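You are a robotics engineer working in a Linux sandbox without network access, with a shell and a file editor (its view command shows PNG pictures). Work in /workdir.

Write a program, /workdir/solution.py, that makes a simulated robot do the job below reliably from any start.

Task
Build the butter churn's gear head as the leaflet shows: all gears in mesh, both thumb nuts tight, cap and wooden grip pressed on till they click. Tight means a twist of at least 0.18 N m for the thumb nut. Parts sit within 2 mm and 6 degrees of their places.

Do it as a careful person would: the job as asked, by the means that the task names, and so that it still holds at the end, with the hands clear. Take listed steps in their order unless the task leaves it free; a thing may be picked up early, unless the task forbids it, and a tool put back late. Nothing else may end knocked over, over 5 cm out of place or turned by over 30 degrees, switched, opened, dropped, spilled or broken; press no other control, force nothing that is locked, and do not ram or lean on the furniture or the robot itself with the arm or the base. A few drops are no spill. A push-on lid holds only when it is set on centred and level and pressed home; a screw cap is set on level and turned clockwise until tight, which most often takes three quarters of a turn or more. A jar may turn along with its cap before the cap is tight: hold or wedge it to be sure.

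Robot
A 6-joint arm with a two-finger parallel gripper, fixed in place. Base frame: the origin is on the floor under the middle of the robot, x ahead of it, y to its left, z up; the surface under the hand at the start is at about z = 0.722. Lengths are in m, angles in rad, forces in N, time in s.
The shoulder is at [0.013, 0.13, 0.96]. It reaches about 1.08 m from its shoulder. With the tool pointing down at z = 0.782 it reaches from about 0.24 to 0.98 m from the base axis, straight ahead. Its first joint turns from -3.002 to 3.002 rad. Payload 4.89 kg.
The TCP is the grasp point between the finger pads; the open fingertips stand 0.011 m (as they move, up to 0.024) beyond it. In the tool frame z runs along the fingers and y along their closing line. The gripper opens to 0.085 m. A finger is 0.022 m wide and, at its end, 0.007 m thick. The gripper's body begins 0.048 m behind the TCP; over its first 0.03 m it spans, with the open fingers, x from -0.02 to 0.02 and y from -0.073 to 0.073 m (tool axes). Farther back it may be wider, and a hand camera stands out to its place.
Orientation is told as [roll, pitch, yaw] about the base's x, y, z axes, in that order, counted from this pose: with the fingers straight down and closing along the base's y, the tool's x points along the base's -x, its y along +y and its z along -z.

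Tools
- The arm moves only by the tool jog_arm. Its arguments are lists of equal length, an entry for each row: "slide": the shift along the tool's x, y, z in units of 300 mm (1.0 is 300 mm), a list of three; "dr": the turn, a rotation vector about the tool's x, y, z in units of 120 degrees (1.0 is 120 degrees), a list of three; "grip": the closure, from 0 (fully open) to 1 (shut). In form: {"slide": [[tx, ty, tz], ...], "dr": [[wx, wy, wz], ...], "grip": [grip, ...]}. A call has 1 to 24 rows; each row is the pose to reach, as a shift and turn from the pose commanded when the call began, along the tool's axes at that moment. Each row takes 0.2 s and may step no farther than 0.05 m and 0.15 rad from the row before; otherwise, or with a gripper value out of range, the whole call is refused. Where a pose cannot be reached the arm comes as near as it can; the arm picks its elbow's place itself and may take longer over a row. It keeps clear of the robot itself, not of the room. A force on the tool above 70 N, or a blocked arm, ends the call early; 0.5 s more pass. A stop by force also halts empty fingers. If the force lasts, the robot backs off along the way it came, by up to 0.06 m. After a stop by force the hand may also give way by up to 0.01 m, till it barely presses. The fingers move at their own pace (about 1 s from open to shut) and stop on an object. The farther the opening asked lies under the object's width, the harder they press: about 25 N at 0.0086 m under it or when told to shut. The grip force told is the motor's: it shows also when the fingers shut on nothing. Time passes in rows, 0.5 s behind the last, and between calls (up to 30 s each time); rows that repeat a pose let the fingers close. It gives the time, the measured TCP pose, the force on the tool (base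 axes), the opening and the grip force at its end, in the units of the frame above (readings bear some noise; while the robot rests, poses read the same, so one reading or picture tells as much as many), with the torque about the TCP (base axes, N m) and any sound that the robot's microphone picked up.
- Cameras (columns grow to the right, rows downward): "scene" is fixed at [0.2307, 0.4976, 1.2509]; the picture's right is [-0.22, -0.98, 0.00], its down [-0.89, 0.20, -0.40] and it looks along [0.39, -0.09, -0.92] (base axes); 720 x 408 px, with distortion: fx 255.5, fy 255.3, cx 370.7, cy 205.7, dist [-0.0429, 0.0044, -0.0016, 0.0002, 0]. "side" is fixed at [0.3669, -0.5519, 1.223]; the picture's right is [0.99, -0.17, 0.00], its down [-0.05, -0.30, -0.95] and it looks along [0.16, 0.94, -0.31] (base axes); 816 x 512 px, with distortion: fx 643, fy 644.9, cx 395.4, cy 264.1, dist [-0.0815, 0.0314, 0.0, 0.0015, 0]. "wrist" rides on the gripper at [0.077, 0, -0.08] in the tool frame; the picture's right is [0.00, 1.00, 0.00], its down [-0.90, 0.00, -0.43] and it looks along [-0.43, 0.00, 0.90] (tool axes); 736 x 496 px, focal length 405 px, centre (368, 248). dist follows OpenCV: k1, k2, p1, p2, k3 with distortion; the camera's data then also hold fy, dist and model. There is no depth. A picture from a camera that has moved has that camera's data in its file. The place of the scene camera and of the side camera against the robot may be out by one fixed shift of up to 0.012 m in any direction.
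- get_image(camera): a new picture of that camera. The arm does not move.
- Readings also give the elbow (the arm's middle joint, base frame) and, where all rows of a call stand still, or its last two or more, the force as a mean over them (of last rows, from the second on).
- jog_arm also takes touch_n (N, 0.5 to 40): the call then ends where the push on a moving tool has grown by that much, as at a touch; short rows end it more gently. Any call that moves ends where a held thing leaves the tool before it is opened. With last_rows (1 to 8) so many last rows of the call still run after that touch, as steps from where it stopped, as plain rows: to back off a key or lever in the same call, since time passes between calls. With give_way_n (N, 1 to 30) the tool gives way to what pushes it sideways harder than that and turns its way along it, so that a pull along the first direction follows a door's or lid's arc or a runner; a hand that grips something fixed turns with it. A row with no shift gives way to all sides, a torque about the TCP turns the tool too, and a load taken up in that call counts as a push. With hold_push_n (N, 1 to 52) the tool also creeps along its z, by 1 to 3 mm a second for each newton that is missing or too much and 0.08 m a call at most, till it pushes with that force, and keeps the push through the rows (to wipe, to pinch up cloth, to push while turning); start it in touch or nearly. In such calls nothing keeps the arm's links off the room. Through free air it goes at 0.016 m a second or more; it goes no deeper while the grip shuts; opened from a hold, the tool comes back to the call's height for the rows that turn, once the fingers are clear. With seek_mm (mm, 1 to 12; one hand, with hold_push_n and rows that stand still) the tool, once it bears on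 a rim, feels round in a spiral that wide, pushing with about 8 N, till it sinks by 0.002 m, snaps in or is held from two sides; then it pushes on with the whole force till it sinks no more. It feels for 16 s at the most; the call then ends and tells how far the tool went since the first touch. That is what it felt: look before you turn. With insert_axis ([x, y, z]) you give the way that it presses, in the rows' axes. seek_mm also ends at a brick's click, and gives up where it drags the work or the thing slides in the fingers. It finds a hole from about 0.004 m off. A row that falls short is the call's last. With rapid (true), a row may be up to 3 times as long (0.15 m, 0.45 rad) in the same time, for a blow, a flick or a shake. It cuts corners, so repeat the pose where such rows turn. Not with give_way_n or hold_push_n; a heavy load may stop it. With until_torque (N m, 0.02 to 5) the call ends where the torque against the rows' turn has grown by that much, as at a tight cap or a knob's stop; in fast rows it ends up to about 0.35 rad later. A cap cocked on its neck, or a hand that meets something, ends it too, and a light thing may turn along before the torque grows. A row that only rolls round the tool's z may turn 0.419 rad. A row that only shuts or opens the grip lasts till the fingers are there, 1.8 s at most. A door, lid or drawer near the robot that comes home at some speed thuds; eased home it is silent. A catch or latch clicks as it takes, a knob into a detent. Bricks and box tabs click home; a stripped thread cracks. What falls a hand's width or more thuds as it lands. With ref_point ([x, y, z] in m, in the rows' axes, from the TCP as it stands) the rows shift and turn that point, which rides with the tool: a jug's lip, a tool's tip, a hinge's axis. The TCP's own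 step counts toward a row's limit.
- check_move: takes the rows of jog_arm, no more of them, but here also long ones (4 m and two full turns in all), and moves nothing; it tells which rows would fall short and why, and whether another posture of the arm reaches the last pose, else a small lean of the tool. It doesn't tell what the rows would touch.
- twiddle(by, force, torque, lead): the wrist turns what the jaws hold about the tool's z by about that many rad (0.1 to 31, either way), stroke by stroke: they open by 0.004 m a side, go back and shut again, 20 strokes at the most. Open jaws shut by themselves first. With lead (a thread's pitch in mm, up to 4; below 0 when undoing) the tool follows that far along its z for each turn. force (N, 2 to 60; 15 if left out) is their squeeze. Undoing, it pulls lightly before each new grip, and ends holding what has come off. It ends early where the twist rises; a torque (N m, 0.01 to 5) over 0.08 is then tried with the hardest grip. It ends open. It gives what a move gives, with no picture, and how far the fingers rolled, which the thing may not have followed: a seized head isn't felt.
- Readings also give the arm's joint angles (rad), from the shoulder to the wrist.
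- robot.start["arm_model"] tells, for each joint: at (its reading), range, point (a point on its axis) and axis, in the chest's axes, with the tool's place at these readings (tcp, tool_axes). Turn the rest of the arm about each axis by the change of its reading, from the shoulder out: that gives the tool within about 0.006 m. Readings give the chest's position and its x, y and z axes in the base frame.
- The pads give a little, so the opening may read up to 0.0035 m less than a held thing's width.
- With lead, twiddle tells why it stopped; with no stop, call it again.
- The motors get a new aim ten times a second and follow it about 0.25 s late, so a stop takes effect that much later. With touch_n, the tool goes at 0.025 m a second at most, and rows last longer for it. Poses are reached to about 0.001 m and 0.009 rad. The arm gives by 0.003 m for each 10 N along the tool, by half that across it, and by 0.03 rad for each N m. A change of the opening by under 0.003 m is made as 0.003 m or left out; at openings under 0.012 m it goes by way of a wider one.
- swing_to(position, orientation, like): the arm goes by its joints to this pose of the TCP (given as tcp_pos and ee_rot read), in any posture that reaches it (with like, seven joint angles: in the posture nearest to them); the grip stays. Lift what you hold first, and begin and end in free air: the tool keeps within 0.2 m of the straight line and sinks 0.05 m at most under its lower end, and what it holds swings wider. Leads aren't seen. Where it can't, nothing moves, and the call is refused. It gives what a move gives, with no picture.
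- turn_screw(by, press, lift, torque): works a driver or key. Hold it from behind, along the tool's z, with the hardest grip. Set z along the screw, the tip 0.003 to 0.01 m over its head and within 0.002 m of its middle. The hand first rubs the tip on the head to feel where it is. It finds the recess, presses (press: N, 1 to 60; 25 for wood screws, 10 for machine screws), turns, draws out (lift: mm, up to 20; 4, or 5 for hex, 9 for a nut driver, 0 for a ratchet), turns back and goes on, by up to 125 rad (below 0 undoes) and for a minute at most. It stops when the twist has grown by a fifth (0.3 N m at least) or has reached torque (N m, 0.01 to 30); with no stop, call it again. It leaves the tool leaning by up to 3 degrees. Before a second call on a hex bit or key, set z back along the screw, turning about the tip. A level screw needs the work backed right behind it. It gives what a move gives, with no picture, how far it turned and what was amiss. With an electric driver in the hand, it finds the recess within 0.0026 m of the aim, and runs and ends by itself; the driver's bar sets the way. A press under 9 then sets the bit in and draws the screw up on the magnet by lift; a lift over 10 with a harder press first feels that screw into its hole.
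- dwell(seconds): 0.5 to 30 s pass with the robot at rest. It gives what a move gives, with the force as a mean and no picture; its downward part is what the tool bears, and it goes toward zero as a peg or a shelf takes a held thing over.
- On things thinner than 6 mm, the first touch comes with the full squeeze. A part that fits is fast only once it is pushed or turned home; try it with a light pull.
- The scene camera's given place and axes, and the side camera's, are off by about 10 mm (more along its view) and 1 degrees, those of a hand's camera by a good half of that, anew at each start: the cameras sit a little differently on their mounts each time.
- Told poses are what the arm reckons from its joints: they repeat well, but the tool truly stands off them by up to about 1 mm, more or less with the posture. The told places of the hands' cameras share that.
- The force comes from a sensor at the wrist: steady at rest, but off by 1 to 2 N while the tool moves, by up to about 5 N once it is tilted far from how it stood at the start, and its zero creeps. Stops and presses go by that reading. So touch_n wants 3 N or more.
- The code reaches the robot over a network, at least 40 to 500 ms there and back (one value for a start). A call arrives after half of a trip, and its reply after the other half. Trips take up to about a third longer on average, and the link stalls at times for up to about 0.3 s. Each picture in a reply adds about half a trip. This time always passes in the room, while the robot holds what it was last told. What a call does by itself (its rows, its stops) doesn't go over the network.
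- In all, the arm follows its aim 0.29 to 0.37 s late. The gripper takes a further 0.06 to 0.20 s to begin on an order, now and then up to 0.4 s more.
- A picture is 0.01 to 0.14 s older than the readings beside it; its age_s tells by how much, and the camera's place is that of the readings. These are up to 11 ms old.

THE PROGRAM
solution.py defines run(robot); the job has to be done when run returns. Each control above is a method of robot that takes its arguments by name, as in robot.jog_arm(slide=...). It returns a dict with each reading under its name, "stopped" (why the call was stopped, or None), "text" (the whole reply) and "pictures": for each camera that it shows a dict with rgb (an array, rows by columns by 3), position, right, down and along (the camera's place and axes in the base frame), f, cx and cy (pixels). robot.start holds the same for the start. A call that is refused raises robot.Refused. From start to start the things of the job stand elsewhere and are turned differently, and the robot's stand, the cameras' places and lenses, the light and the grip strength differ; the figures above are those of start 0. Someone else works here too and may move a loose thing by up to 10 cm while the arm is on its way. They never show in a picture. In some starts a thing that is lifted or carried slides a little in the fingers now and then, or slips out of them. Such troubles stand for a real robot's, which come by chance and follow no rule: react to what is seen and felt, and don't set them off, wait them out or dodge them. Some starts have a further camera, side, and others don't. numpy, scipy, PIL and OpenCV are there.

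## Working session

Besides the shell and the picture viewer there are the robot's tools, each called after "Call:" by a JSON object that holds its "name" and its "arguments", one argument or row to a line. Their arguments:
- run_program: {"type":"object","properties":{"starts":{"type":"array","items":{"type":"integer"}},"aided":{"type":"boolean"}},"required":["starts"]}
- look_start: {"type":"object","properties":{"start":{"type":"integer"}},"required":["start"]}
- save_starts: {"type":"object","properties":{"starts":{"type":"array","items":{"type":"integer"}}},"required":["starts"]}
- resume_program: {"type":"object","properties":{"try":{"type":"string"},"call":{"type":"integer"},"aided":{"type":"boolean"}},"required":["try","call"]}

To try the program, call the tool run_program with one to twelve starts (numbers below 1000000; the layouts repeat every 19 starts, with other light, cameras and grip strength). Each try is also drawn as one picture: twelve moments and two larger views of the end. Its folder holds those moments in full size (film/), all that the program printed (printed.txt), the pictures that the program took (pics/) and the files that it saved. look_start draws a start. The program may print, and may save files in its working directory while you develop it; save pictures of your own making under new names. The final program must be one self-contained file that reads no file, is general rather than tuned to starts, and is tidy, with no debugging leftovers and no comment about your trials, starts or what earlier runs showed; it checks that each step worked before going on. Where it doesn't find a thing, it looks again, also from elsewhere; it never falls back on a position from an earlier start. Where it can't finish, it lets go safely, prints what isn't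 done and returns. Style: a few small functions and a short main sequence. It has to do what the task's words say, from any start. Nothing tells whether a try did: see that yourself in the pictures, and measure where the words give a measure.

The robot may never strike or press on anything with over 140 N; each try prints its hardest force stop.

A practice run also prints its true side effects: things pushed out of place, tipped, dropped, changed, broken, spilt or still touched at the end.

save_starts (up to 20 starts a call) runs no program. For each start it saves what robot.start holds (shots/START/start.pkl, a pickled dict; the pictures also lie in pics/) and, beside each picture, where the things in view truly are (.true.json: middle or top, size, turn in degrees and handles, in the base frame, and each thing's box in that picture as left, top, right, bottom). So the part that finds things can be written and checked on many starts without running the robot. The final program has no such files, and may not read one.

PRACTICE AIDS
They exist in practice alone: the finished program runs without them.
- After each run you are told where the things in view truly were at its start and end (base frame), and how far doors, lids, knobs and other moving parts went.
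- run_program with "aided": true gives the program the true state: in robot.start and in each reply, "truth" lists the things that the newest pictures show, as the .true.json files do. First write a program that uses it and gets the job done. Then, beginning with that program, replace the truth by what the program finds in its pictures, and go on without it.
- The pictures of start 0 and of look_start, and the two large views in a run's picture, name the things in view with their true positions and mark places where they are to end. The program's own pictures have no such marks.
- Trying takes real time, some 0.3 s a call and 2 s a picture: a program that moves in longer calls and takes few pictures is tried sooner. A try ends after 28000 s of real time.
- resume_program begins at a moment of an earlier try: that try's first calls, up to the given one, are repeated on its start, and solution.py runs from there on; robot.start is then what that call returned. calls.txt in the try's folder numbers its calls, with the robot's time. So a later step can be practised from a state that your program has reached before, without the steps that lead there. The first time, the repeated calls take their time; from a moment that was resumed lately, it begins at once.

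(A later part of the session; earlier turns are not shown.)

View /workdir/pics/t.png

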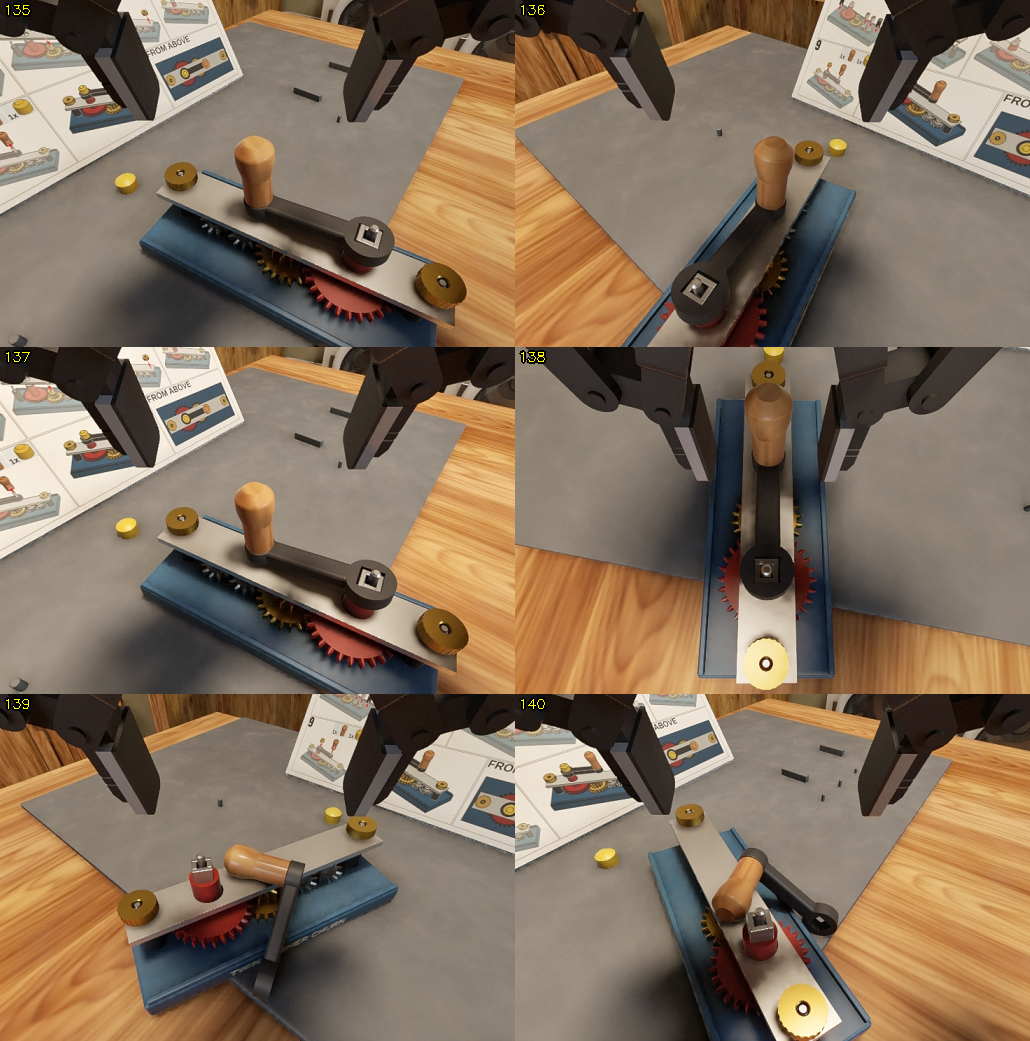

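```bash
cd /workdir; ls -t dev | head -12; cat dev/resume.py; cat $(ls -t dev/x_*.py | head -1); for r in 98 99 104 105 113; do echo "== $r"; dev/lg 028_start$r '===== wooden' 1 100 | grep -v 'hold\|case \[\|plan\|took\|survey\|scan'; done
```

```text
resume.py
mock.py
x_crank.py
t12.py
t11.py
t10.py
pv.py
x_paths.py
paths.pkl
t9.py
t8.py
lg

# ======== resume harness
def resumed(robot,run,call):
    st=_pk.load(open(f'/workdir/runs/{run}/state_{call}.pkl','rb'))
    if 'gripper_width' not in robot.start or 'tcp_pos' not in robot.start:
        r=robot.jog_arm(slide=[[0,0,0]],dr=[[0,0,0]],grip=[st['closure']]); r['pictures']=robot.start['pictures']; robot.start=r
    arm=Arm(robot); arm.camera.pose,arm.camera.told,arm.closure=st['cam'],st['told'],st['closure']
    bench=Bench(arm); bench.board,bench.case,bench.grey=Thing(BOARD,st['board']),Thing(CASE,st['case']),st['grey']
    bench.parts=[Thing(KINDS[n],p) for n,p in st['parts']]; steps=leaflet_steps()
    for (n,p),x in zip(st['fitted'],st['xs']):
        s=next(s for s,_ in steps if s.kind.name==n and abs(s.x-x)<.1); bench.fitted[s]=Thing(s.kind,p); s.fastened=bool(s.rest)
    bench.rebuild(); STATE['n']=call
    k=next((k for k,(s,_) in enumerate(steps) if s not in bench.fitted),len(steps))
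    return bench,steps[max(k-(steps[k-1][0].kind is CRANK),0):]
def brief(bench,step):
    if step not in bench.fitted: return 'NONE'
    T=[t for t in STATE['truth'] or [] if t['name']==step.kind.name]
    return '%s true %s'%(np.round(between(step.seat(bench),bench.fitted[step].pose)[2:]*_deg[2:],1),T and (round(T[0]['centre'][2]*1000),T[0]['tilt'],T[0]['yaw']))

_locate=locate
def locate(bench,kind):
    if not any(p.kind is kind for p in bench.parts) and STATE.get('fail_fast'): raise SystemExit('lost '+kind.name)
    return _locate(bench,kind)
def run(robot):
    bench,steps=resumed(robot,*RESUME); arm=bench.arm; step=steps[0]
    def again(n):
        STATE['fail_fast']=True
        for k in range(n):
            true_up(bench,step); inspect(bench,step); print('true_up',brief(bench,step))
            if remedy(bench,step,False): install(bench,step); print('mended',brief(bench,step))
        STATE['fail_fast']=False
    try:
        install(bench,step); print('first',brief(bench,step))
        again(NUM)
        for k in range(3):
            fit(bench,step); inspect(bench,step); print('refit',brief(bench,step))
        install(bench,step); install(bench,steps[1]); print('grip',brief(bench,steps[1]),brief(bench,step)); install(bench,step); print('crank',brief(bench,step))
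        again(NUM)
        install(bench,steps[3]); print('cap',brief(bench,steps[3])); install(bench,step);  print('crank',brief(bench,step))
        again(2)
    except SystemExit as e: print(e)
    finally: save_shots()
== 98
1352.8 ===== wooden grip 29.1 call 451 shot 125 cpu 204
1613.6 TROUBLE in locate the wooden grip is nowhere to be seen call 556 shot 167
1676.0 inspect NONE s 0.21 shot 171
1676.0 remedy fit call 567
2023.1 TROUBLE in locate the wooden grip is nowhere to be seen call 705 shot 225
2070.8 inspect NONE s 0.04 shot 229
2070.8 remedy fit call 718
2416.9 located wooden grip [333.4 481.3 739. ] tilt 109.8 yaw 68 ERR [0.4 0.3 0. ] truetilt 105 yaw -168 s 0.50 shot 283
2432.3 reached [0.43 -0.01 -0.08 -0.27 0.09 -0. ] wooden grip [333.6 481.5 738.6] tilt 109.9 yaw 68 ERR [0.6 0.5 -0.4] truetilt 105 yaw -168
2436.3 SET_DOWN
2445.1 let go F [0.6 1. -1. ] p [370.5 503. 764.5]
2456.9 located wooden grip [387.4 508.7 743.6] tilt 86.8 yaw -144 ERR [0.4 -0.3 -0.4] truetilt 86 yaw 103 s 0.72 shot 286
2472.3 reached [-0.05 -0.17 0.01 0.05 -0.04 -0. ] wooden grip [387.3 508.8 743.7] tilt 86.7 yaw -144 ERR [0.3 -0.2 -0.3] truetilt 86 yaw 103
2492.5 let go F [1.1 1.3 -0.2] p [652.3 406.8 869.8]
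2506.2 inspect [-0.27 -0.03 1.57 0.24 -0.06 -0. ] wooden grip [654.5 395.2 839.5] tilt 6.1 yaw -46 ERR [0.5 -0.8 0.5] truetilt 6 yaw 115 s 0.75 shot 291
2506.2 remedy press call 893
2520.5 STOP call 896 row 13: touch p [658.6 390.9 887.3] F [1.1 -0.4 0.6] w 0.0
2527.8 STOP call 899 HEARD snap p [661.8 389.5 879.2] F [9.8 -9.4 25.8] w 0.0
2542.1 inspect [0. 0. 0. 0. 0. 0.] wooden grip [655.6 395. 837.6] tilt 7.6 yaw -46 ERR [1.6 0. -0.4] truetilt 8 yaw 115 s 0.74 shot 293
2542.1 ===== crank -52.9 call 905 shot 293 cpu 740
2542.1 TRUE_UP
2557.5 reached [-0.19 0.44 -0.06 -0.01 0. -0.17] crank [623.9 427.8 823.3] tilt 7.6 yaw -46 ERR [0.9 -0.2 0.3] truetilt 8 yaw -46
2566.6 STOP call 914 row 4: touch p [622.8 428.7 829.6] F [1.3 0.7 -0.5] w 16.0
2568.5 let go F [-0.5 2.6 2.1] p [623.4 428.1 827.4]
2581.8 inspect [-0.02 -0.69 1.13 -0.37 5.06 0.32] crank [623. 427.9 823. ] tilt 5.0 yaw -45 ERR [1. -0.1 0. ] truetilt 5 yaw -45 s 0.65 shot 296
2581.8 ===== axle cap -52.9 call 922 shot 296 cpu 750
2602.1 located axle cap [410.3 673.9 740.2] tilt 0.0 yaw -0 ERR [1.3 -0.1 1.2] truetilt 0 yaw 180 s 0.90 shot 298
2616.8 reached [-0.2 -0.15 0.08 0.02 -0.02 -0. ] axle cap [410.1 673.7 740.3] tilt 0.0 yaw -0 ERR [1.1 -0.3 1.3] truetilt 0 yaw 180
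2634.7 let go F [1. 0.8 -1. ] p [594.7 456.6 851.4]
2649.2 inspect [0.41 0.13 1.54 -0.27 -0.51 -0. ] axle cap [595.2 456.3 831.6] tilt 0.6 yaw -45 ERR [1.2 -0.7 0.6] truetilt 0 yaw 90 s 0.88 shot 303
2649.2 remedy press call 950
2666.2 STOP call 954 row 12: touch p [594.7 456.4 863.7] F [0.8 0.3 -0.2] w 0.0
2673.6 STOP call 957 HEARD snap p [594.9 457.1 862.3] F [-6.8 -1.2 27.7] w 0.0
2688.0 inspect [-0.09 0.09 0.37 -0.75 0.82 0. ] axle cap [595.1 456.9 830.6] tilt 0.8 yaw -45 ERR [0.1 -0.1 0.6] truetilt 0 yaw 90 s 0.89 shot 305
2688.0 ===== crank -52.9 call 963 shot 305 cpu 764
2700.4 inspect [-0.05 -0.41 0.81 -0.61 5.11 0.1 ] crank [623.2 428.1 822.8] tilt 5.1 yaw -45 ERR [1.2 0.1 -0.2] truetilt 5 yaw -45 s 0.66 shot 307
2700.4 ===== axle cap -52.9 call 968 shot 307 cpu 773
2718.2 inspect [-0.03 0.6 0.3 -0.29 0.34 -0. ] axle cap [595.2 457.1 830.7] tilt 0.5 yaw -45 ERR [0.2 0.1 0.7] truetilt 0 yaw 90 s 0.89 shot 309
2724.7 end real 3887 cpu 777
== 99
1364.3 ===== wooden grip 29.1 call 519 shot 141 cpu 164
1383.4 located wooden grip [613.7 696.1 744. ] tilt 86.4 yaw -179 ERR [0.7 1.1 0. ] truetilt 86 yaw 86 s 0.75 shot 143
1399.1 reached [-0.33 0.09 -0.01 0.17 -0.08 -0. ] wooden grip [613.7 696.1 744.4] tilt 86.4 yaw -179 ERR [0.7 1.1 0.4] truetilt 86 yaw 86
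1418.8 let go F [-0.3 -0.2 1.1] p [660.4 466.7 869.2]
1431.8 inspect [0.01 -0.68 1.32 0.85 0.27 0. ] wooden grip [660.5 454.6 840.6] tilt 5.5 yaw -52 ERR [0.5 0.6 0.6] truetilt 5 yaw 129 s 0.79 shot 148
1431.8 remedy press call 550
1445.8 STOP call 553 row 12: touch p [664.8 450.9 889.4] F [-0.2 -0.3 0.8] w 0.0
1448.2 STOP call 554 HEARD snap p [664.9 450.4 886.2] F [3.1 -4.7 10.8] w 0.0
1462.3 inspect [0. 0. 0. 0. 0. 0.] wooden grip [660.8 454.9 840.4] tilt 5.1 yaw -52 ERR [0.8 0.9 1.4] truetilt 6 yaw 128 s 0.76 shot 150
1462.3 ===== crank -52.9 call 560 shot 150 cpu 177
1462.3 TRUE_UP
1476.7 reached [-0.16 -0.37 -0.33 0.01 0.05 0.43] crank [632.7 490. 823.7] tilt 5.2 yaw -51 ERR [0.7 -0. 0.7] truetilt 6 yaw -51
1485.3 STOP call 569 row 5: touch p [632.5 490.4 829.4] F [0.2 -0.7 -0.2] w 16.0
1487.0 let go F [1.1 -1.7 0.8] p [633.5 489. 827.2]
1499.0 inspect [-0.19 -0.07 0.93 -0.49 4.96 -0.05] crank [632.6 490.1 823.6] tilt 5.0 yaw -52 ERR [0.6 0.1 0.6] truetilt 5 yaw -52 s 0.68 shot 153
1499.0 ===== axle cap -52.9 call 577 shot 153 cpu 187
1517.7 located axle cap [440. 575.6 740.2] tilt 0.0 yaw -90 ERR [0. 0.6 1.2] truetilt 0 yaw 109 s 0.93 shot 155
1530.7 reached [0.08 0.07 0.07 0.07 -0.01 0. ] axle cap [440.1 575.5 740.2] tilt 0.1 yaw -90 ERR [0.1 0.5 1.2] truetilt 0 yaw 109
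1546.4 let go F [-0.1 -0.1 0.6] p [607.9 521.6 850.3]
1560.3 inspect [0.02 -0.1 0.73 0.18 0.68 -0. ] axle cap [608. 521.3 832. ] tilt 0.9 yaw -52 ERR [0. 0.3 1. ] truetilt 0 yaw 17 s 0.89 shot 160
1560.3 remedy press call 604
1577.1 STOP call 608 row 12: touch p [608.1 521.4 863.9] F [-0.5 -0.2 0.4] w 0.0
1584.0 STOP call 611 HEARD snap p [608.5 521.8 862.5] F [-6.3 -4.4 29.3] w 0.0
1598.1 inspect [-0.1 0.29 -0.01 -0.35 0.05 -0. ] axle cap [608. 522. 831.1] tilt 0.1 yaw -52 ERR [0. -0. 1.1] truetilt 0 yaw 17 s 0.92 shot 162
1598.1 ===== crank -52.9 call 617 shot 162 cpu 201
1610.2 inspect [-0.08 -0.27 0.71 -1.83 4.53 0.21] crank [632.9 490.2 823.7] tilt 4.8 yaw -52 ERR [-0.1 0.2 0.7] truetilt 5 yaw -52 s 0.64 shot 164
1610.2 ===== axle cap -52.9 call 622 shot 164 cpu 212
1627.9 inspect [-0.06 0.15 -0.22 -0.47 0.32 -0. ] axle cap [608.1 521.8 830.7] tilt 0.4 yaw -52 ERR [0.1 -0.2 0.7] truetilt 0 yaw 17 s 0.90 shot 166
1634.5 end real 2834 cpu 216
== 104
1252.9 ===== wooden grip 29.1 call 458 shot 125 cpu 122
1271.0 located wooden grip [414.2 419.6 743. ] tilt 85.5 yaw -35 ERR [-0.8 -0.4 -1. ] truetilt 86 yaw -131 s 0.69 shot 127
1284.8 reached [-0.52 0.17 -0.01 -0.03 -0.04 -0. ] wooden grip [414.2 419.8 743.6] tilt 85.5 yaw -35 ERR [-0.8 -0.2 -0.4] truetilt 86 yaw -131
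1305.5 let go F [-1.1 -0.5 0. ] p [618.2 411.4 870.1]
1318.7 inspect [0.61 -0.59 0.89 0.06 0.39 0. ] wooden grip [627.4 414.6 839.5] tilt 5.1 yaw -46 ERR [-0.6 -0.4 -0.5] truetilt 5 yaw -138 s 0.75 shot 132
1318.7 remedy press call 487
1334.0 STOP call 490 row 13: touch p [631.1 412. 888.8] F [-1.9 -0.8 0.7] w 0.0
1336.3 STOP call 491 HEARD snap p [631.3 411.6 885.2] F [1.2 -3.4 11.2] w 0.0
1350.0 inspect [0. 0. 0. 0. 0. 0.] wooden grip [627.1 415.1 838.7] tilt 4.7 yaw -46 ERR [-0.9 0.1 -0.3] truetilt 6 yaw -138 s 0.73 shot 134
1350.0 ===== crank -52.9 call 497 shot 134 cpu 136
1350.0 TRUE_UP
1365.7 reached [-0.43 0.07 0.21 -0.01 0.13 0.03] crank [595.9 447.6 822.2] tilt 4.8 yaw -46 ERR [-1.1 0.6 -0.8] truetilt 6 yaw -46
1374.8 STOP call 506 row 5: touch p [595.7 447.7 827.8] F [-1.6 -0.8 -0.7] w 16.0
1376.6 let go F [-4.4 1.1 0. ] p [596.6 446.9 825.3]
1390.0 inspect [-0.28 0.06 0.48 -0.19 4.65 -0.1 ] crank [596.1 447.5 822.3] tilt 4.5 yaw -45 ERR [0.1 -0.5 -0.7] truetilt 5 yaw -45 s 0.67 shot 137
1390.0 ===== axle cap -52.9 call 514 shot 137 cpu 146
1407.3 located axle cap [550.2 381.1 739.7] tilt 0.0 yaw 0 ERR [-0.8 0.1 0.7] truetilt 0 yaw -167 s 0.88 shot 139
1423.2 reached [0.13 -0.24 0.05 -0. -0.04 0. ] axle cap [550.3 380.8 739.7] tilt 0.0 yaw 0 ERR [-0.7 -0.2 0.7] truetilt 0 yaw -167
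1438.7 let go F [-4.7 0.9 3.6] p [567.4 476.9 848.8]
1452.5 inspect [-0.09 -0.15 1.04 -0.41 0.32 -0. ] axle cap [567.8 475.5 831.2] tilt 0.2 yaw -45 ERR [-0.2 -0.5 0.2] truetilt 0 yaw 118 s 0.85 shot 144
1452.5 remedy press call 540
1468.2 STOP call 543 row 12: touch p [567.6 475.1 863.3] F [-1.7 -0.5 0.4] w 0.0
1472.9 STOP call 545 HEARD snap p [567.7 475.2 862.2] F [-5.8 -2.9 18.6] w 0.0
1486.6 inspect [0.1 -0.15 0.21 -0.15 -0.23 -0. ] axle cap [568. 475.5 830.2] tilt 0.4 yaw -45 ERR [-0. -0.5 0.2] truetilt 0 yaw 118 s 0.85 shot 146
1486.6 ===== crank -52.9 call 551 shot 146 cpu 163
1499.0 inspect [-0.14 0.07 0.62 0.02 4.38 -0.59] crank [595.9 446.9 822.9] tilt 4.3 yaw -46 ERR [-0.1 -0.1 -0.1] truetilt 5 yaw -46 s 0.65 shot 148
1499.0 ===== axle cap -52.9 call 556 shot 148 cpu 174
1517.0 inspect [0.04 -0.11 0.21 -0.31 -0.15 -0. ] axle cap [568. 475.6 830. ] tilt 0.4 yaw -45 ERR [-0. -0.4 0. ] truetilt 0 yaw 118 s 0.85 shot 150
1523.8 end real 2845 cpu 178
== 105
1524.1 ===== wooden grip 29.1 call 554 shot 150 cpu 183
1544.3 located wooden grip [314. 834.1 743.6] tilt 86.3 yaw -54 ERR [0. 0.1 -0.4] truetilt 86 yaw -152 s 0.75 shot 152
1559.7 reached [-0.2 0.14 -0.01 0.01 0.02 0. ] wooden grip [314.1 834.2 743.8] tilt 86.3 yaw -54 ERR [0.1 0.2 -0.2] truetilt 86 yaw -152
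1580.3 let go F [2.1 -1.4 0.3] p [588.7 541.1 868.7]
1593.6 inspect [0. -1.29 2.1 0.47 -0.43 -0. ] wooden grip [596.2 546.6 839.8] tilt 5.3 yaw -19 ERR [0.2 0.6 -0.2] truetilt 6 yaw -129 s 0.77 shot 157
1593.6 remedy press call 582
1608.8 STOP call 585 row 13: touch p [600.4 546. 888.8] F [2. -1.2 2.1] w 0.0
1613.7 STOP call 587 HEARD snap p [602.1 545.3 883.9] F [7.6 -2.2 17.5] w 0.0
1626.8 inspect [0. 0. 0. 0. 0. 0.] wooden grip [596.4 547.5 839.8] tilt 5.2 yaw -18 ERR [-0.6 0.5 0.8] truetilt 6 yaw -129 s 0.75 shot 159
1626.8 ===== crank -52.9 call 593 shot 159 cpu 197
1626.8 TRUE_UP
1644.1 reached [0.38 -0.24 -0.15 -0.04 0.14 0.21] crank [554.4 561.7 823.2] tilt 5.3 yaw -18 ERR [0.4 -0.3 0.2] truetilt 6 yaw -19
1653.2 STOP call 602 row 5: touch p [552.4 560.9 828.3] F [1.1 -0.9 0.8] w 15.9
1655.1 let go F [-0.3 -0.7 2.3] p [554. 560.2 826.6]
1668.6 inspect [-0.28 -0.46 0.85 -0.88 5. 0.27] crank [553.4 560.7 822.7] tilt 5.2 yaw -20 ERR [-0.6 0.7 -0.3] truetilt 5 yaw -21 s 0.65 shot 162
1668.6 ===== axle cap -52.9 call 610 shot 162 cpu 207
1687.3 located axle cap [524.5 372.1 739.8] tilt 0.0 yaw -90 ERR [-0.5 0.1 0.8] truetilt 0 yaw 3 s 0.91 shot 164
1702.0 reached [0.16 -0.11 0.03 -0.03 -0.02 -0. ] axle cap [524.4 371.9 739.8] tilt 0.0 yaw -90 ERR [-0.6 -0.1 0.8] truetilt 0 yaw 3
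1718.6 STOP call 631 row 8: touch p [516.1 575.2 856.1] F [0.6 -0.4 0.5] w 21.6
1723.8 STOP call 632 row 4: it sank and bears again, or is held from two sides p [515.4 574. 850.6] F [1.8 0.8 0.7] w 21.6
1725.0 let go F [-0.1 0.4 3.1] p [515.6 574.4 850.6]
1738.3 inspect [0.13 -0.38 1.43 0.26 -0.23 0. ] axle cap [516.1 574.3 831.5] tilt 0.2 yaw -21 ERR [0.1 0.3 0.5] truetilt 0 yaw -47 s 0.90 shot 169
1738.3 remedy press call 640
1753.4 STOP call 643 row 11: touch p [516.4 574. 863.6] F [0.9 -1.1 0.5] w 0.0
1760.8 STOP call 646 HEARD snap p [516.3 574.6 862.1] F [-4.6 -5.5 28. ] w 0.0
1774.0 inspect [-0.05 -0.11 0.07 -0.27 -0.53 -0. ] axle cap [516.2 574.7 830.1] tilt 0.6 yaw -20 ERR [0.2 -0.3 0.1] truetilt 0 yaw -47 s 0.90 shot 171
1774.0 ===== crank -52.9 call 652 shot 171 cpu 222
1786.8 inspect [-0.1 -0.14 0.66 0.07 4.71 0.52] crank [553.8 560.8 822.9] tilt 4.6 yaw -20 ERR [-0.2 -0.2 -0.1] truetilt 5 yaw -20 s 0.67 shot 173
1786.8 ===== axle cap -52.9 call 657 shot 173 cpu 231
1804.3 inspect [-0.05 -0.02 0.21 -0.06 -0.11 -0. ] axle cap [515.9 574.7 830.6] tilt 0.1 yaw -21 ERR [-0.1 -0.3 0.6] truetilt 0 yaw -47 s 0.91 shot 175
1811.3 end real 3178 cpu 236
== 113
1235.2 ===== wooden grip 29.1 call 477 shot 130 cpu 141
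1253.7 located wooden grip [548.4 653.9 743.2] tilt 86.6 yaw 164 ERR [-0.6 -0.1 -0.8] truetilt 86 yaw 73 s 0.77 shot 132
1266.3 reached [-0.26 -0.32 0. -0.17 -0.13 -0. ] wooden grip [548.5 654.1 743.5] tilt 86.5 yaw 165 ERR [-0.5 0.1 -0.5] truetilt 86 yaw 73
1282.7 STOP call 499 row 8: touch p [631.2 425.2 891.1] F [1.8 -1.9 3.7] w 26.2
1290.3 STOP call 500 row 4: it sank and bears again, or is held from two sides p [629.9 424.8 877.8] F [0.7 -1. 1.1] w 26.2
1292.4 let go F [1.1 -1.8 2. ] p [630. 425.7 869.8]
1306.3 inspect [0.37 -0.52 0.99 0.2 0.26 -0. ] wooden grip [632.7 412.2 839.9] tilt 5.7 yaw -44 ERR [-1.3 0.2 -0.1] truetilt 6 yaw 139 s 0.74 shot 137
1306.3 remedy press call 508
1319.1 STOP call 511 row 14: touch p [636.7 409.2 887.8] F [0.7 -0.8 2.9] w 0.0
1323.7 STOP call 513 HEARD snap p [638.5 409.1 882.3] F [4.7 -4.6 19.3] w 0.0
1337.8 inspect [0. 0. 0. 0. 0. 0.] wooden grip [632.8 412.7 838.4] tilt 6.2 yaw -44 ERR [-0.2 0.7 -0.6] truetilt 6 yaw 139 s 0.75 shot 139
1337.8 ===== crank -52.9 call 520 shot 139 cpu 154
1337.8 TRUE_UP
1353.5 reached [0.05 0.01 -0.23 -0.04 -0.03 -0.06] crank [600. 443.6 822.8] tilt 6.2 yaw -44 ERR [-1. 0.6 -0.2] truetilt 6 yaw -44
1361.9 STOP call 529 row 5: touch p [599.7 444.2 828.1] F [-0.1 -0.3 0.3] w 16.0
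1363.6 let go F [-2.6 1.5 0.8] p [600.7 443.8 826. ]
1376.5 inspect [-0.13 -0.21 0.5 0.06 4.52 0.2 ] crank [599.7 443.6 822.9] tilt 4.6 yaw -43 ERR [-1.3 0.6 -0.1] truetilt 5 yaw -43 s 0.54 shot 142
1376.5 ===== axle cap -52.9 call 537 shot 142 cpu 165
1393.3 located axle cap [533.8 389. 739.7] tilt 0.0 yaw 180 ERR [-1.2 -0. 0.7] truetilt 0 yaw -46 s 0.87 shot 144
1407.7 reached [0.11 -0.18 0.04 0.06 -0.04 0. ] axle cap [533.7 389.2 739.7] tilt 0.1 yaw 180 ERR [-1.3 0.2 0.7] truetilt 0 yaw -46
1422.4 let go F [0.2 0. 0.4] p [571.6 471.5 848.5]
1435.1 inspect [0.08 0.23 1.16 0.31 -0.19 0. ] axle cap [571.2 471.4 831.4] tilt 0.1 yaw -44 ERR [-0.8 0.4 0.4] truetilt 0 yaw -119 s 0.79 shot 149
1435.1 remedy press call 563
1454.7 STOP call 568 HEARD snap p [571.2 471.4 861.6] F [-4.1 -2.6 19.5] w 0.0
1467.7 inspect [-0.1 0.13 -0.01 0.45 -0.07 0. ] axle cap [570.8 471.3 830.3] tilt 0.4 yaw -44 ERR [-1.2 0.3 0.3] truetilt 0 yaw -119 s 0.80 shot 151
1467.7 ===== crank -52.9 call 574 shot 151 cpu 182
1479.5 inspect [0.04 -0.03 0.75 0.89 4.64 0.5 ] crank [599.9 443.7 823.1] tilt 4.8 yaw -43 ERR [-1.1 0.7 0.1] truetilt 5 yaw -43 s 0.55 shot 153
1479.5 ===== axle cap -52.9 call 579 shot 153 cpu 192
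1496.9 inspect [-0.11 0.04 -0.08 0.22 0.41 0. ] axle cap [570.9 471.3 830.2] tilt 0.5 yaw -44 ERR [-1.1 0.3 0.2] truetilt 0 yaw -119 s 0.80 shot 155
1503.3 end real 2775 cpu 196
```

```bash
cd /workdir; cat > solution.py <<'EOF'
import cv2, numpy as np
def show(tag, r):
    print(tag, r['time'], np.round(1000*np.array(r['tcp_pos']),1), np.round(np.degrees(r['ee_rot']),1), r['ft_force'], r['moment'], r['gripper_width'], r['grasp_force'], r['stopped'], r.get('heard'))
    for t in r.get('truth') or []:
        if t['name'] in ('crank','wooden grip','gear case','drive gear'): print('    ', t['name'], t['centre'], t['tilt'], t['yaw'])
def pic(robot, n):
    r = robot.get_image(camera='wrist')
    for t in r.get('truth') or []:
        if t['name'] in ('crank','wooden grip','gear case','drive gear'): print('    ', t['name'], t['centre'], t['tilt'], t['yaw'])
def run(robot):
    print(robot.start['text'])
    r = robot.jog_arm(slide=[[0,0,0]]*2, dr=[[0,0,0]]*2, grip=[1-27/85.3]*2)
    print(r['text'])
    pic(robot, 0)
    robot.get_image(camera='scene')
EOF
```

```text
(no output)
```

Call:
{"name": "resume_program", "arguments": {
  "try": "028_start107",
  "call": 529,
  "aided": true
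}}

```text
start 107: the program ran to its end; ended at 1657 s after 3 calls; force stops 1, the hardest at 70 N; side effects: gh grip is still touched; picture: runs/029_start107/film.png
truly, at the start (base frame, m): gear case middle [0.609, 0.445, 0.779], turned 55.0 degrees; wide bush middle [0.78, 0.51, 0.737], turned -33.0 degrees; pinion middle [0.847, 0.296, 0.739], turned -30.0 degrees; collar middle [0.661, 0.305, 0.738], turned 133.0 degrees; pinion middle [0.953, 0.059, 0.739], turned 153.0 degrees; collar middle [1.001, 0.318, 0.738], turned 19.0 degrees; double gear middle [0.577, 0.757, 0.746], turned -143.0 degrees; drive gear middle [0.435, 0.677, 0.76], turned 22.0 degrees; pillar middle [0.702, 0.337, 0.747], turned 148.0 degrees; pillar middle [0.878, 0.045, 0.731], turned 133.0 degrees; bridge middle [0.946, 0.294, 0.746], turned -46.0 degrees; crank middle [0.467, 0.814, 0.749], turned 148.0 degrees; thumb nut middle [0.937, 0.207, 0.738], turned -172.0 degrees; thumb nut middle [1.04, 0.161, 0.738], turned -52.0 degrees; axle cap middle [0.729, 0.605, 0.739], turned -53.0 degrees; wooden grip middle [0.689, 0.656, 0.744], turned 125.0 degrees
truly, at the end (base frame, m): gear case middle [0.61, 0.464, 0.779], turned 19.0 degrees; wide bush middle [0.56, 0.448, 0.755], turned 99.0 degrees; pinion middle [0.649, 0.478, 0.76], turned -128.0 degrees; collar middle [0.649, 0.477, 0.775], turned -66.0 degrees; pinion middle [0.677, 0.487, 0.76], turned -34.0 degrees; collar middle [0.677, 0.487, 0.776], turned 4.0 degrees; double gear middle [0.608, 0.464, 0.766], turned -122.0 degrees; drive gear middle [0.56, 0.447, 0.79], turned 93.0 degrees; pillar middle [0.511, 0.43, 0.764], turned 152.0 degrees; pillar middle [0.71, 0.499, 0.768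], turned -176.0 degrees; bridge middle [0.611, 0.464, 0.785], turned 19.0 degrees; crank middle [0.602, 0.421, 0.774], turned 62.0 degrees; thumb nut middle [0.511, 0.43, 0.793], turned -136.0 degrees; thumb nut middle [0.71, 0.498, 0.797], turned -51.0 degrees; axle cap middle [0.729, 0.606, 0.739], turned -53.0 degrees; wooden grip middle [0.599, 0.46, 0.801], turned -117.0 degrees
time: 1654.4
tcp_pos: [0.6013, 0.433, 0.8248]
ee_rot: [-0.003, 0.05, 0.946]
ft_force: [-0.9, -0.5, -0.4]
moment: [0.07, -0.03, -0.03]
gripper_width: 0.016
grasp_force: 29.8
joint angles: [0.489, 0.681, 0.0, 1.485, 2.122, 1.597, -0.456]
elbow: [0.2931, 0.132, 1.2901]
joints allow a turn about the tool's z of: [3.491, -2.618]
chest position: [-0.0001, -0.0001, 0.96]
chest axes: [[1.0, 0.0, 0.0], [0.0, 1.0, 0.0], [0.0, 0.0, 1.0]]
time: 1655.7
tcp_pos: [0.6106, 0.4302, 0.8323]
ee_rot: [-0.028, 0.042, 0.936]
ft_force: [-0.2, -0.6, -0.4]
mean force: [0.8, -2.32, 2.7]
moment: [-0.11, -0.01, -0.02]
gripper_width: 0.0382
grasp_force: 0.1
joint angles: [0.485, 0.677, 0.0, 1.475, 2.126, 1.614, -0.45]
elbow: [0.2921, 0.13, 1.2911]
joints allow a turn about the tool's z of: [3.491, -2.618]
chest position: [-0.0001, -0.0001, 0.96]
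chest axes: [[1.0, 0.0, 0.0], [0.0, 1.0, 0.0], [0.0, 0.0, 1.0]]
stops so far: 1, the hardest at 70 N
stopped in row 1: the force on the tool passed its limit at 70 N (the readings are from after the stop); the commanded pose is now the measured one
     gear case [0.61, 0.464, 0.779] 1 19.0
     drive gear [0.56, 0.447, 0.79] 1 93.0
     crank [0.602, 0.421, 0.774] 88 62.0
     wooden grip [0.599, 0.46, 0.801] 88 -117.0
```

```bash
cd /workdir; cat > /tmp/head.py <<'EOF'
import cv2, numpy as np
def show(tag, r):
    print(tag, r['time'], np.round(1000*np.array(r['tcp_pos']),1), np.round(np.degrees(r['ee_rot']),1), r['ft_force'], r['moment'], r['gripper_width'], r['grasp_force'], r['stopped'], r.get('heard'))
def pic(robot, cam='wrist'):
    r = robot.get_image(camera=cam)
    print('   ',[(t['name'], t['centre'], t['tilt'], t['yaw']) for t in r.get('truth') or [] if t['name'] in ('crank','wooden grip','gear case','drive gear')])
def opening(robot,w,n=2): show('open %g'%w, robot.jog_arm(slide=[[0,0,0]]*n, dr=[[0,0,0]]*n, grip=[1-w/85.3]*n))
EOF
cat /tmp/head.py - > solution.py <<'EOF'
def run(robot):
    pic(robot); pic(robot,'scene')
    for w in (12,15,18,21,24,27):
        opening(robot,w); pic(robot)
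EOF
```

```text
(no output)
```

Call:
{"name": "resume_program", "arguments": {
  "try": "028_start107",
  "call": 529,
  "aided": true
}}

```text
start 107: the program ran to its end; ended at 1670 s after 14 calls; force stops 0; side effects: none; picture: runs/030_start107/film.png
truly, at the start (base frame, m): gear case middle [0.609, 0.445, 0.779], turned 55.0 degrees; wide bush middle [0.78, 0.51, 0.737], turned -33.0 degrees; pinion middle [0.847, 0.296, 0.739], turned -30.0 degrees; collar middle [0.661, 0.305, 0.738], turned 133.0 degrees; pinion middle [0.953, 0.059, 0.739], turned 153.0 degrees; collar middle [1.001, 0.318, 0.738], turned 19.0 degrees; double gear middle [0.577, 0.757, 0.746], turned -143.0 degrees; drive gear middle [0.435, 0.677, 0.76], turned 22.0 degrees; pillar middle [0.702, 0.337, 0.747], turned 148.0 degrees; pillar middle [0.878, 0.045, 0.731], turned 133.0 degrees; bridge middle [0.946, 0.294, 0.746], turned -46.0 degrees; crank middle [0.467, 0.814, 0.749], turned 148.0 degrees; thumb nut middle [0.937, 0.207, 0.738], turned -172.0 degrees; thumb nut middle [1.04, 0.161, 0.738], turned -52.0 degrees; axle cap middle [0.729, 0.605, 0.739], turned -53.0 degrees; wooden grip middle [0.689, 0.656, 0.744], turned 125.0 degrees
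truly, at the end (base frame, m): gear case middle [0.608, 0.445, 0.779], turned 54.0 degrees; pinion middle [0.632, 0.477, 0.759], turned 41.0 degrees; pinion middle [0.649, 0.502, 0.76], turned -125.0 degrees; double gear middle [0.607, 0.443, 0.766], turned -30.0 degrees; drive gear middle [0.577, 0.401, 0.789], turned 54.0 degrees; pillar middle [0.547, 0.359, 0.764], turned -173.0 degrees; pillar middle [0.669, 0.53, 0.768], turned -141.0 degrees; bridge middle [0.608, 0.445, 0.785], turned 55.0 degrees; crank middle [0.601, 0.433, 0.821], turned 54.0 degrees; thumb nut middle [0.547, 0.359, 0.793], turned -102.0 degrees; thumb nut middle [0.669, 0.53, 0.797], turned -18.0 degrees; axle cap middle [0.729, 0.605, 0.739], turned -53.0 degrees; wooden grip middle [0.627, 0.469, 0.838], turned -114.0 degrees; grey work board middle [0.788, 0.545, 0.732], turned -46.0 degrees; gear head leaflet middle [0.906, 0.658, 0.864], turned -46.0 degrees
    [('gear case', [0.608, 0.445, 0.779], 1, 54.0), ('drive gear', [0.577, 0.401, 0.789], 1, 54.0), ('crank', [0.601, 0.433, 0.822], 2, 54.0), ('wooden grip', [0.626, 0.468, 0.841], 2, -114.0)]
    [('gear case', [0.608, 0.445, 0.779], 1, 54.0), ('drive gear', [0.577, 0.401, 0.789], 1, 54.0), ('crank', [0.601, 0.433, 0.822], 2, 54.0), ('wooden grip', [0.626, 0.468, 0.841], 2, -114.0)]
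open 12 1657.4 [601.1 433.3 824.8] [-0.2  3.  54.2] [-1.1, -0.6, -0.3] [0.02, -0.08, -0.02] 0.016 18.7 None None
    [('gear case', [0.608, 0.445, 0.779], 1, 54.0), ('drive gear', [0.577, 0.401, 0.789], 1, 54.0), ('crank', [0.6, 0.433, 0.822], 2, 54.0), ('wooden grip', [0.626, 0.469, 0.84], 2, -114.0)]
open 15 1660.2 [601.2 433.3 824.8] [-0.2  3.  54.2] [-0.9, -0.4, 0.1] [0.1, -0.11, -0.02] 0.016 1.8 None None
    [('gear case', [0.608, 0.445, 0.779], 1, 54.0), ('drive gear', [0.577, 0.401, 0.789], 0, 54.0), ('crank', [0.601, 0.433, 0.821], 4, 54.0), ('wooden grip', [0.627, 0.469, 0.838], 4, -114.0)]
open 18 1662.3 [601.2 433.3 824.8] [-0.2  3.  54.2] [-1.2, -0.4, 0.1] [0.07, -0.14, -0.01] 0.0187 0.1 None None
    [('gear case', [0.608, 0.445, 0.779], 1, 54.0), ('drive gear', [0.577, 0.401, 0.789], 0, 54.0), ('crank', [0.601, 0.433, 0.821], 4, 54.0), ('wooden grip', [0.627, 0.469, 0.838], 4, -114.0)]
open 21 1664.4 [601.2 433.3 824.8] [-0.2  3.  54.2] [-1.1, -0.6, -0.1] [0.1, -0.11, -0.02] 0.0218 0.0 None None
    [('gear case', [0.608, 0.445, 0.779], 1, 54.0), ('drive gear', [0.577, 0.401, 0.789], 0, 54.0), ('crank', [0.601, 0.433, 0.821], 4, 54.0), ('wooden grip', [0.627, 0.469, 0.838], 4, -114.0)]
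open 24 1666.6 [601.2 433.3 824.8] [-0.2  3.  54.2] [-1.1, -0.5, -0.4] [0.09, -0.12, -0.02] 0.025 0.0 None None
    [('gear case', [0.608, 0.445, 0.779], 1, 54.0), ('drive gear', [0.577, 0.401, 0.789], 0, 54.0), ('crank', [0.601, 0.433, 0.821], 4, 54.0), ('wooden grip', [0.627, 0.469, 0.838], 4, -114.0)]
open 27 1668.8 [601.2 433.3 824.8] [-0.2  3.  54.2] [-0.9, -0.7, -0.4] [0.1, -0.08, -0.04] 0.0281 0.1 None None
    [('gear case', [0.608, 0.445, 0.779], 1, 54.0), ('drive gear', [0.577, 0.401, 0.789], 0, 54.0), ('crank', [0.601, 0.433, 0.821], 4, 54.0), ('wooden grip', [0.627, 0.469, 0.838], 4, -114.0)]
```

```bash
cd /workdir; cat >> /tmp/head.py <<'EOF'
def state(robot):
    r = robot.get_image(camera='wrist'); t=[t for t in r.get('truth') or [] if t['name']=='crank']
    return (round(1000*t[0]['centre'][2]), t[0]['tilt'], round(t[0]['yaw'])) if t else None
def grip(robot,w,n=2): return robot.jog_arm(slide=[[0,0,0]]*n, dr=[[0,0,0]]*n, grip=[1-w/85.3]*n)
def tilt(robot,deg,w): return robot.jog_arm(slide=[[0,0,0]]*3, dr=[[0,deg/120*k,0] for k in (.5,1,1)], grip=[1-w/85.3]*3, ref_point=[.0275,0,.0212])
def cycles(robot,n,deg,widths):
    out=[]
    for k in range(n):
        grip(robot,0); tilt(robot,-deg,0)
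        fs=[]
        for w in widths:
            r=grip(robot,w); fs.append(r['grasp_force'])
            if r['stopped']: print('STOP',r['stopped'][:50])
        s=state(robot); out.append(s)
        if k==0: print('forces',fs)
        if not s or s[1]>9 or r['stopped']: print(deg,widths,out); return False
        tilt(robot,deg,27)
    print(deg,widths,' '.join('%d/%d/%d'%(z-820,t,y) for z,t,y in out)); return True
EOF
cat /tmp/head.py - > solution.py <<'EOF'
def run(robot):
    grip(robot,15); grip(robot,27); print(state(robot))
    cycles(robot,15,2,(27,)) and cycles(robot,15,3.5,(27,)) and cycles(robot,15,5,(27,))
EOF
```

```text
(no output)
```

Call:
{"name": "resume_program", "arguments": {
  "try": "028_start107",
  "call": 529,
  "aided": true
}}

```text
start 107: the program ran to its end; ended at 1673 s after 12 calls; force stops 1, the hardest at 118 N; side effects: none; picture: runs/031_start107/film.png
truly, at the start (base frame, m): gear case middle [0.609, 0.445, 0.779], turned 55.0 degrees; wide bush middle [0.78, 0.51, 0.737], turned -33.0 degrees; pinion middle [0.847, 0.296, 0.739], turned -30.0 degrees; collar middle [0.661, 0.305, 0.738], turned 133.0 degrees; pinion middle [0.953, 0.059, 0.739], turned 153.0 degrees; collar middle [1.001, 0.318, 0.738], turned 19.0 degrees; double gear middle [0.577, 0.757, 0.746], turned -143.0 degrees; drive gear middle [0.435, 0.677, 0.76], turned 22.0 degrees; pillar middle [0.702, 0.337, 0.747], turned 148.0 degrees; pillar middle [0.878, 0.045, 0.731], turned 133.0 degrees; bridge middle [0.946, 0.294, 0.746], turned -46.0 degrees; crank middle [0.467, 0.814, 0.749], turned 148.0 degrees; thumb nut middle [0.937, 0.207, 0.738], turned -172.0 degrees; thumb nut middle [1.04, 0.161, 0.738], turned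 -52.0 degrees; axle cap middle [0.729, 0.605, 0.739], turned -53.0 degrees; wooden grip middle [0.689, 0.656, 0.744], turned 125.0 degrees
truly, at the end (base frame, m): gear case middle [0.638, 0.42, 0.779], turned 63.0 degrees; pinion middle [0.656, 0.456, 0.76], turned -51.0 degrees; pinion middle [0.671, 0.483, 0.76], turned -20.0 degrees; double gear middle [0.637, 0.418, 0.766], turned 34.0 degrees; drive gear middle [0.613, 0.372, 0.799], turned 43.0 degrees; pillar middle [0.589, 0.327, 0.764], turned -165.0 degrees; pillar middle [0.686, 0.513, 0.768], turned -133.0 degrees; bridge middle [0.637, 0.42, 0.785], turned 63.0 degrees; crank middle [0.529, 0.458, 0.741], turned 36.0 degrees; thumb nut middle [0.589, 0.326, 0.793], turned -94.0 degrees; thumb nut middle [0.686, 0.513, 0.797], turned -10.0 degrees; axle cap middle [0.728, 0.605, 0.739], turned -53.0 degrees; wooden grip middle [0.558, 0.505, 0.744], turned -146.0 degrees; grey work board middle [0.787, 0.545, 0.732], turned -46.0 degrees; gear head leaflet middle [0.905, 0.658, 0.864], turned -46.0 degrees
(821, 4, 54)
forces [0.1]
STOP stopped in row 1: the force on the tool passed its
2 (27,) [(821, 4, 55), (741, 87, 36)]
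```

```bash
cd /workdir; cat /tmp/head.py - > solution.py <<'EOF'
def run(robot):
    grip(robot,15); grip(robot,27); print(state(robot))
    cycles(robot,12,1,(15,27)) and cycles(robot,12,2,(15,27)) and cycles(robot,12,3.5,(15,27)) and cycles(robot,12,0,(27,))
EOF
```

```text
(no output)
```

Call:
{"name": "resume_program", "arguments": {
  "try": "028_start107",
  "call": 529,
  "aided": true
}}

```text
start 107: the program ran to its end; ended at 1898 s after 146 calls; force stops 1, the hardest at 70 N; side effects: none; picture: runs/032_start107/film.png
truly, at the start (base frame, m): gear case middle [0.609, 0.445, 0.779], turned 55.0 degrees; wide bush middle [0.78, 0.51, 0.737], turned -33.0 degrees; pinion middle [0.847, 0.296, 0.739], turned -30.0 degrees; collar middle [0.661, 0.305, 0.738], turned 133.0 degrees; pinion middle [0.953, 0.059, 0.739], turned 153.0 degrees; collar middle [1.001, 0.318, 0.738], turned 19.0 degrees; double gear middle [0.577, 0.757, 0.746], turned -143.0 degrees; drive gear middle [0.435, 0.677, 0.76], turned 22.0 degrees; pillar middle [0.702, 0.337, 0.747], turned 148.0 degrees; pillar middle [0.878, 0.045, 0.731], turned 133.0 degrees; bridge middle [0.946, 0.294, 0.746], turned -46.0 degrees; crank middle [0.467, 0.814, 0.749], turned 148.0 degrees; thumb nut middle [0.937, 0.207, 0.738], turned -172.0 degrees; thumb nut middle [1.04, 0.161, 0.738], turned -52.0 degrees; axle cap middle [0.729, 0.605, 0.739], turned -53.0 degrees; wooden grip middle [0.689, 0.656, 0.744], turned 125.0 degrees
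truly, at the end (base frame, m): gear case middle [0.607, 0.44, 0.779], turned 62.0 degrees; pinion middle [0.627, 0.476, 0.76], turned 36.0 degrees; pinion middle [0.641, 0.502, 0.76], turned -113.0 degrees; double gear middle [0.607, 0.438, 0.766], turned -11.0 degrees; drive gear middle [0.582, 0.393, 0.789], turned 64.0 degrees; pillar middle [0.558, 0.347, 0.764], turned -167.0 degrees; pillar middle [0.658, 0.532, 0.768], turned -133.0 degrees; bridge middle [0.608, 0.44, 0.785], turned 62.0 degrees; crank middle [0.599, 0.43, 0.823], turned 64.0 degrees; thumb nut middle [0.557, 0.347, 0.793], turned -87.0 degrees; thumb nut middle [0.657, 0.532, 0.797], turned 2.0 degrees; axle cap middle [0.729, 0.604, 0.739], turned -53.0 degrees; wooden grip middle [0.62, 0.472, 0.836], turned 160.0 degrees; grey work board middle [0.787, 0.544, 0.732], turned -46.0 degrees; gear head leaflet middle [0.906, 0.658, 0.864], turned -46.0 degrees
(821, 4, 54)
forces [1.4, 0.1]
1 (15, 27) 1/4/54 1/4/54 1/4/54 1/4/54 1/4/54 1/4/54 1/4/54 1/4/54 1/4/54 1/4/54 1/4/54 1/4/54
forces [3.7, 0.0]
STOP stopped in row 2: the force on the tool passed its
2 (15, 27) [(821, 4, 54), (821, 4, 54), (821, 4, 54), (821, 4, 54), (821, 4, 54), (821, 4, 54), (821, 4, 54), (821, 5, 54), (821, 4, 54), (821, 4, 54), (821, 4, 54), (823, 11, 64)]
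```

```bash
cd /workdir; cat >> /tmp/head.py <<'EOF'
def cycles2(robot,n,extra,widths):
    out=[]
    for k in range(n):
        grip(robot,0); tilt(robot,-4,0); r0=tilt(robot,4+extra,0)
        for w in widths:
            r=grip(robot,w)
            if r['stopped']: print('STOP',r['stopped'][:50])
        if k==0: print('F',r0['ft_force'],r0['moment'],'->',r['ft_force'],r['moment'])
        s=state(robot); out.append(s)
        if not s or s[1]>9 or r['stopped']: print(extra,widths,out); return False
        tilt(robot,-extra,27)
    print(extra,widths,' '.join('%d/%d/%d'%(z-820,t,y) for z,t,y in out)); return True
EOF
cat /tmp/head.py - > solution.py <<'EOF'
def run(robot):
    grip(robot,15); grip(robot,27); print(state(robot))
    cycles2(robot,15,1,(15,27)) and cycles2(robot,15,2,(15,27)) and cycles2(robot,20,1,(27,)) and cycles2(robot,20,2,(27,)) and cycles2(robot,20,0,(27,))
EOF
```

```text
(no output)
```

Call:
{"name": "resume_program", "arguments": {
  "try": "028_start107",
  "call": 529,
  "aided": true
}}

```text
start 107: the program ran to its end; ended at 2593 s after 573 calls; force stops 0; side effects: none; picture: runs/033_start107/film.png
truly, at the start (base frame, m): gear case middle [0.609, 0.445, 0.779], turned 55.0 degrees; wide bush middle [0.78, 0.51, 0.737], turned -33.0 degrees; pinion middle [0.847, 0.296, 0.739], turned -30.0 degrees; collar middle [0.661, 0.305, 0.738], turned 133.0 degrees; pinion middle [0.953, 0.059, 0.739], turned 153.0 degrees; collar middle [1.001, 0.318, 0.738], turned 19.0 degrees; double gear middle [0.577, 0.757, 0.746], turned -143.0 degrees; drive gear middle [0.435, 0.677, 0.76], turned 22.0 degrees; pillar middle [0.702, 0.337, 0.747], turned 148.0 degrees; pillar middle [0.878, 0.045, 0.731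], turned 133.0 degrees; bridge middle [0.946, 0.294, 0.746], turned -46.0 degrees; crank middle [0.467, 0.814, 0.749], turned 148.0 degrees; thumb nut middle [0.937, 0.207, 0.738], turned -172.0 degrees; thumb nut middle [1.04, 0.161, 0.738], turned -52.0 degrees; axle cap middle [0.729, 0.605, 0.739], turned -53.0 degrees; wooden grip middle [0.689, 0.656, 0.744], turned 125.0 degrees
truly, at the end (base frame, m): gear case middle [0.607, 0.444, 0.779], turned 54.0 degrees; pinion middle [0.631, 0.477, 0.759], turned 40.0 degrees; pinion middle [0.649, 0.501, 0.76], turned -125.0 degrees; double gear middle [0.606, 0.442, 0.766], turned -30.0 degrees; drive gear middle [0.576, 0.401, 0.789], turned 54.0 degrees; pillar middle [0.546, 0.359, 0.764], turned -173.0 degrees; pillar middle [0.668, 0.529, 0.768], turned -141.0 degrees; bridge middle [0.607, 0.444, 0.785], turned 55.0 degrees; crank middle [0.6, 0.433, 0.821], turned 54.0 degrees; thumb nut middle [0.546, 0.359, 0.793], turned -102.0 degrees; thumb nut middle [0.669, 0.529, 0.797], turned -18.0 degrees; axle cap middle [0.729, 0.605, 0.739], turned -53.0 degrees; wooden grip middle [0.626, 0.469, 0.838], turned -114.0 degrees; grey work board middle [0.788, 0.545, 0.732], turned -46.0 degrees; gear head leaflet middle [0.906, 0.658, 0.864], turned -46.0 degrees
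(821, 4, 54)
F [-0.9, -1.3, 1.8] [0.24, -0.13, -0.01] -> [-0.7, -0.4, -0.1] [0.05, -0.07, 0.0]
1 (15, 27) 1/4/54 1/4/54 1/4/54 1/4/54 1/4/54 1/4/54 1/4/54 1/4/54 1/4/54 1/4/54 1/4/54 1/4/54 1/4/54 1/4/54 1/4/54
F [-2.3, -0.3, -0.2] [0.28, -0.27, -0.05] -> [-1.0, -0.2, -0.1] [0.03, -0.13, 0.0]
2 (15, 27) 1/4/54 1/4/54 1/4/54 1/4/54 1/4/54 1/4/54 1/4/54 1/4/54 1/4/54 1/4/54 1/4/54 1/4/54 1/4/54 1/4/54 1/4/54
F [1.1, 0.6, 1.9] [0.18, -0.06, -0.04] -> [-0.1, -0.3, -0.2] [0.02, 0.01, 0.0]
1 (27,) 1/4/54 1/4/54 1/4/54 1/4/54 1/4/54 1/4/54 1/4/54 1/4/54 1/4/54 1/4/54 1/4/54 1/4/54 1/4/54 1/4/54 1/4/54 1/4/54 1/4/54 1/4/54 1/4/54 1/4/54
F [-0.8, -0.9, 2.8] [0.41, -0.25, 0.0] -> [-0.3, -0.7, 0.4] [0.1, -0.02, -0.03]
2 (27,) 1/4/54 1/4/54 1/4/54 1/4/54 1/4/54 1/4/54 1/4/54 1/4/54 1/4/54 1/4/54 1/4/54 1/4/54 1/4/54 1/4/54 1/4/54 1/4/54 1/4/54 1/4/54 1/4/54 1/4/54
F [1.4, 1.2, 0.6] [0.2, 0.0, -0.05] -> [-0.1, -0.9, 0.1] [0.12, 0.03, -0.03]
0 (27,) 1/4/54 1/4/54 1/4/54 1/4/54 1/4/54 1/4/54 1/4/54 1/4/54 1/4/54 1/4/54 1/4/54 1/4/54 1/4/54 1/4/54 1/4/54 1/4/54 1/4/54 1/4/54 1/4/54 1/4/54
```

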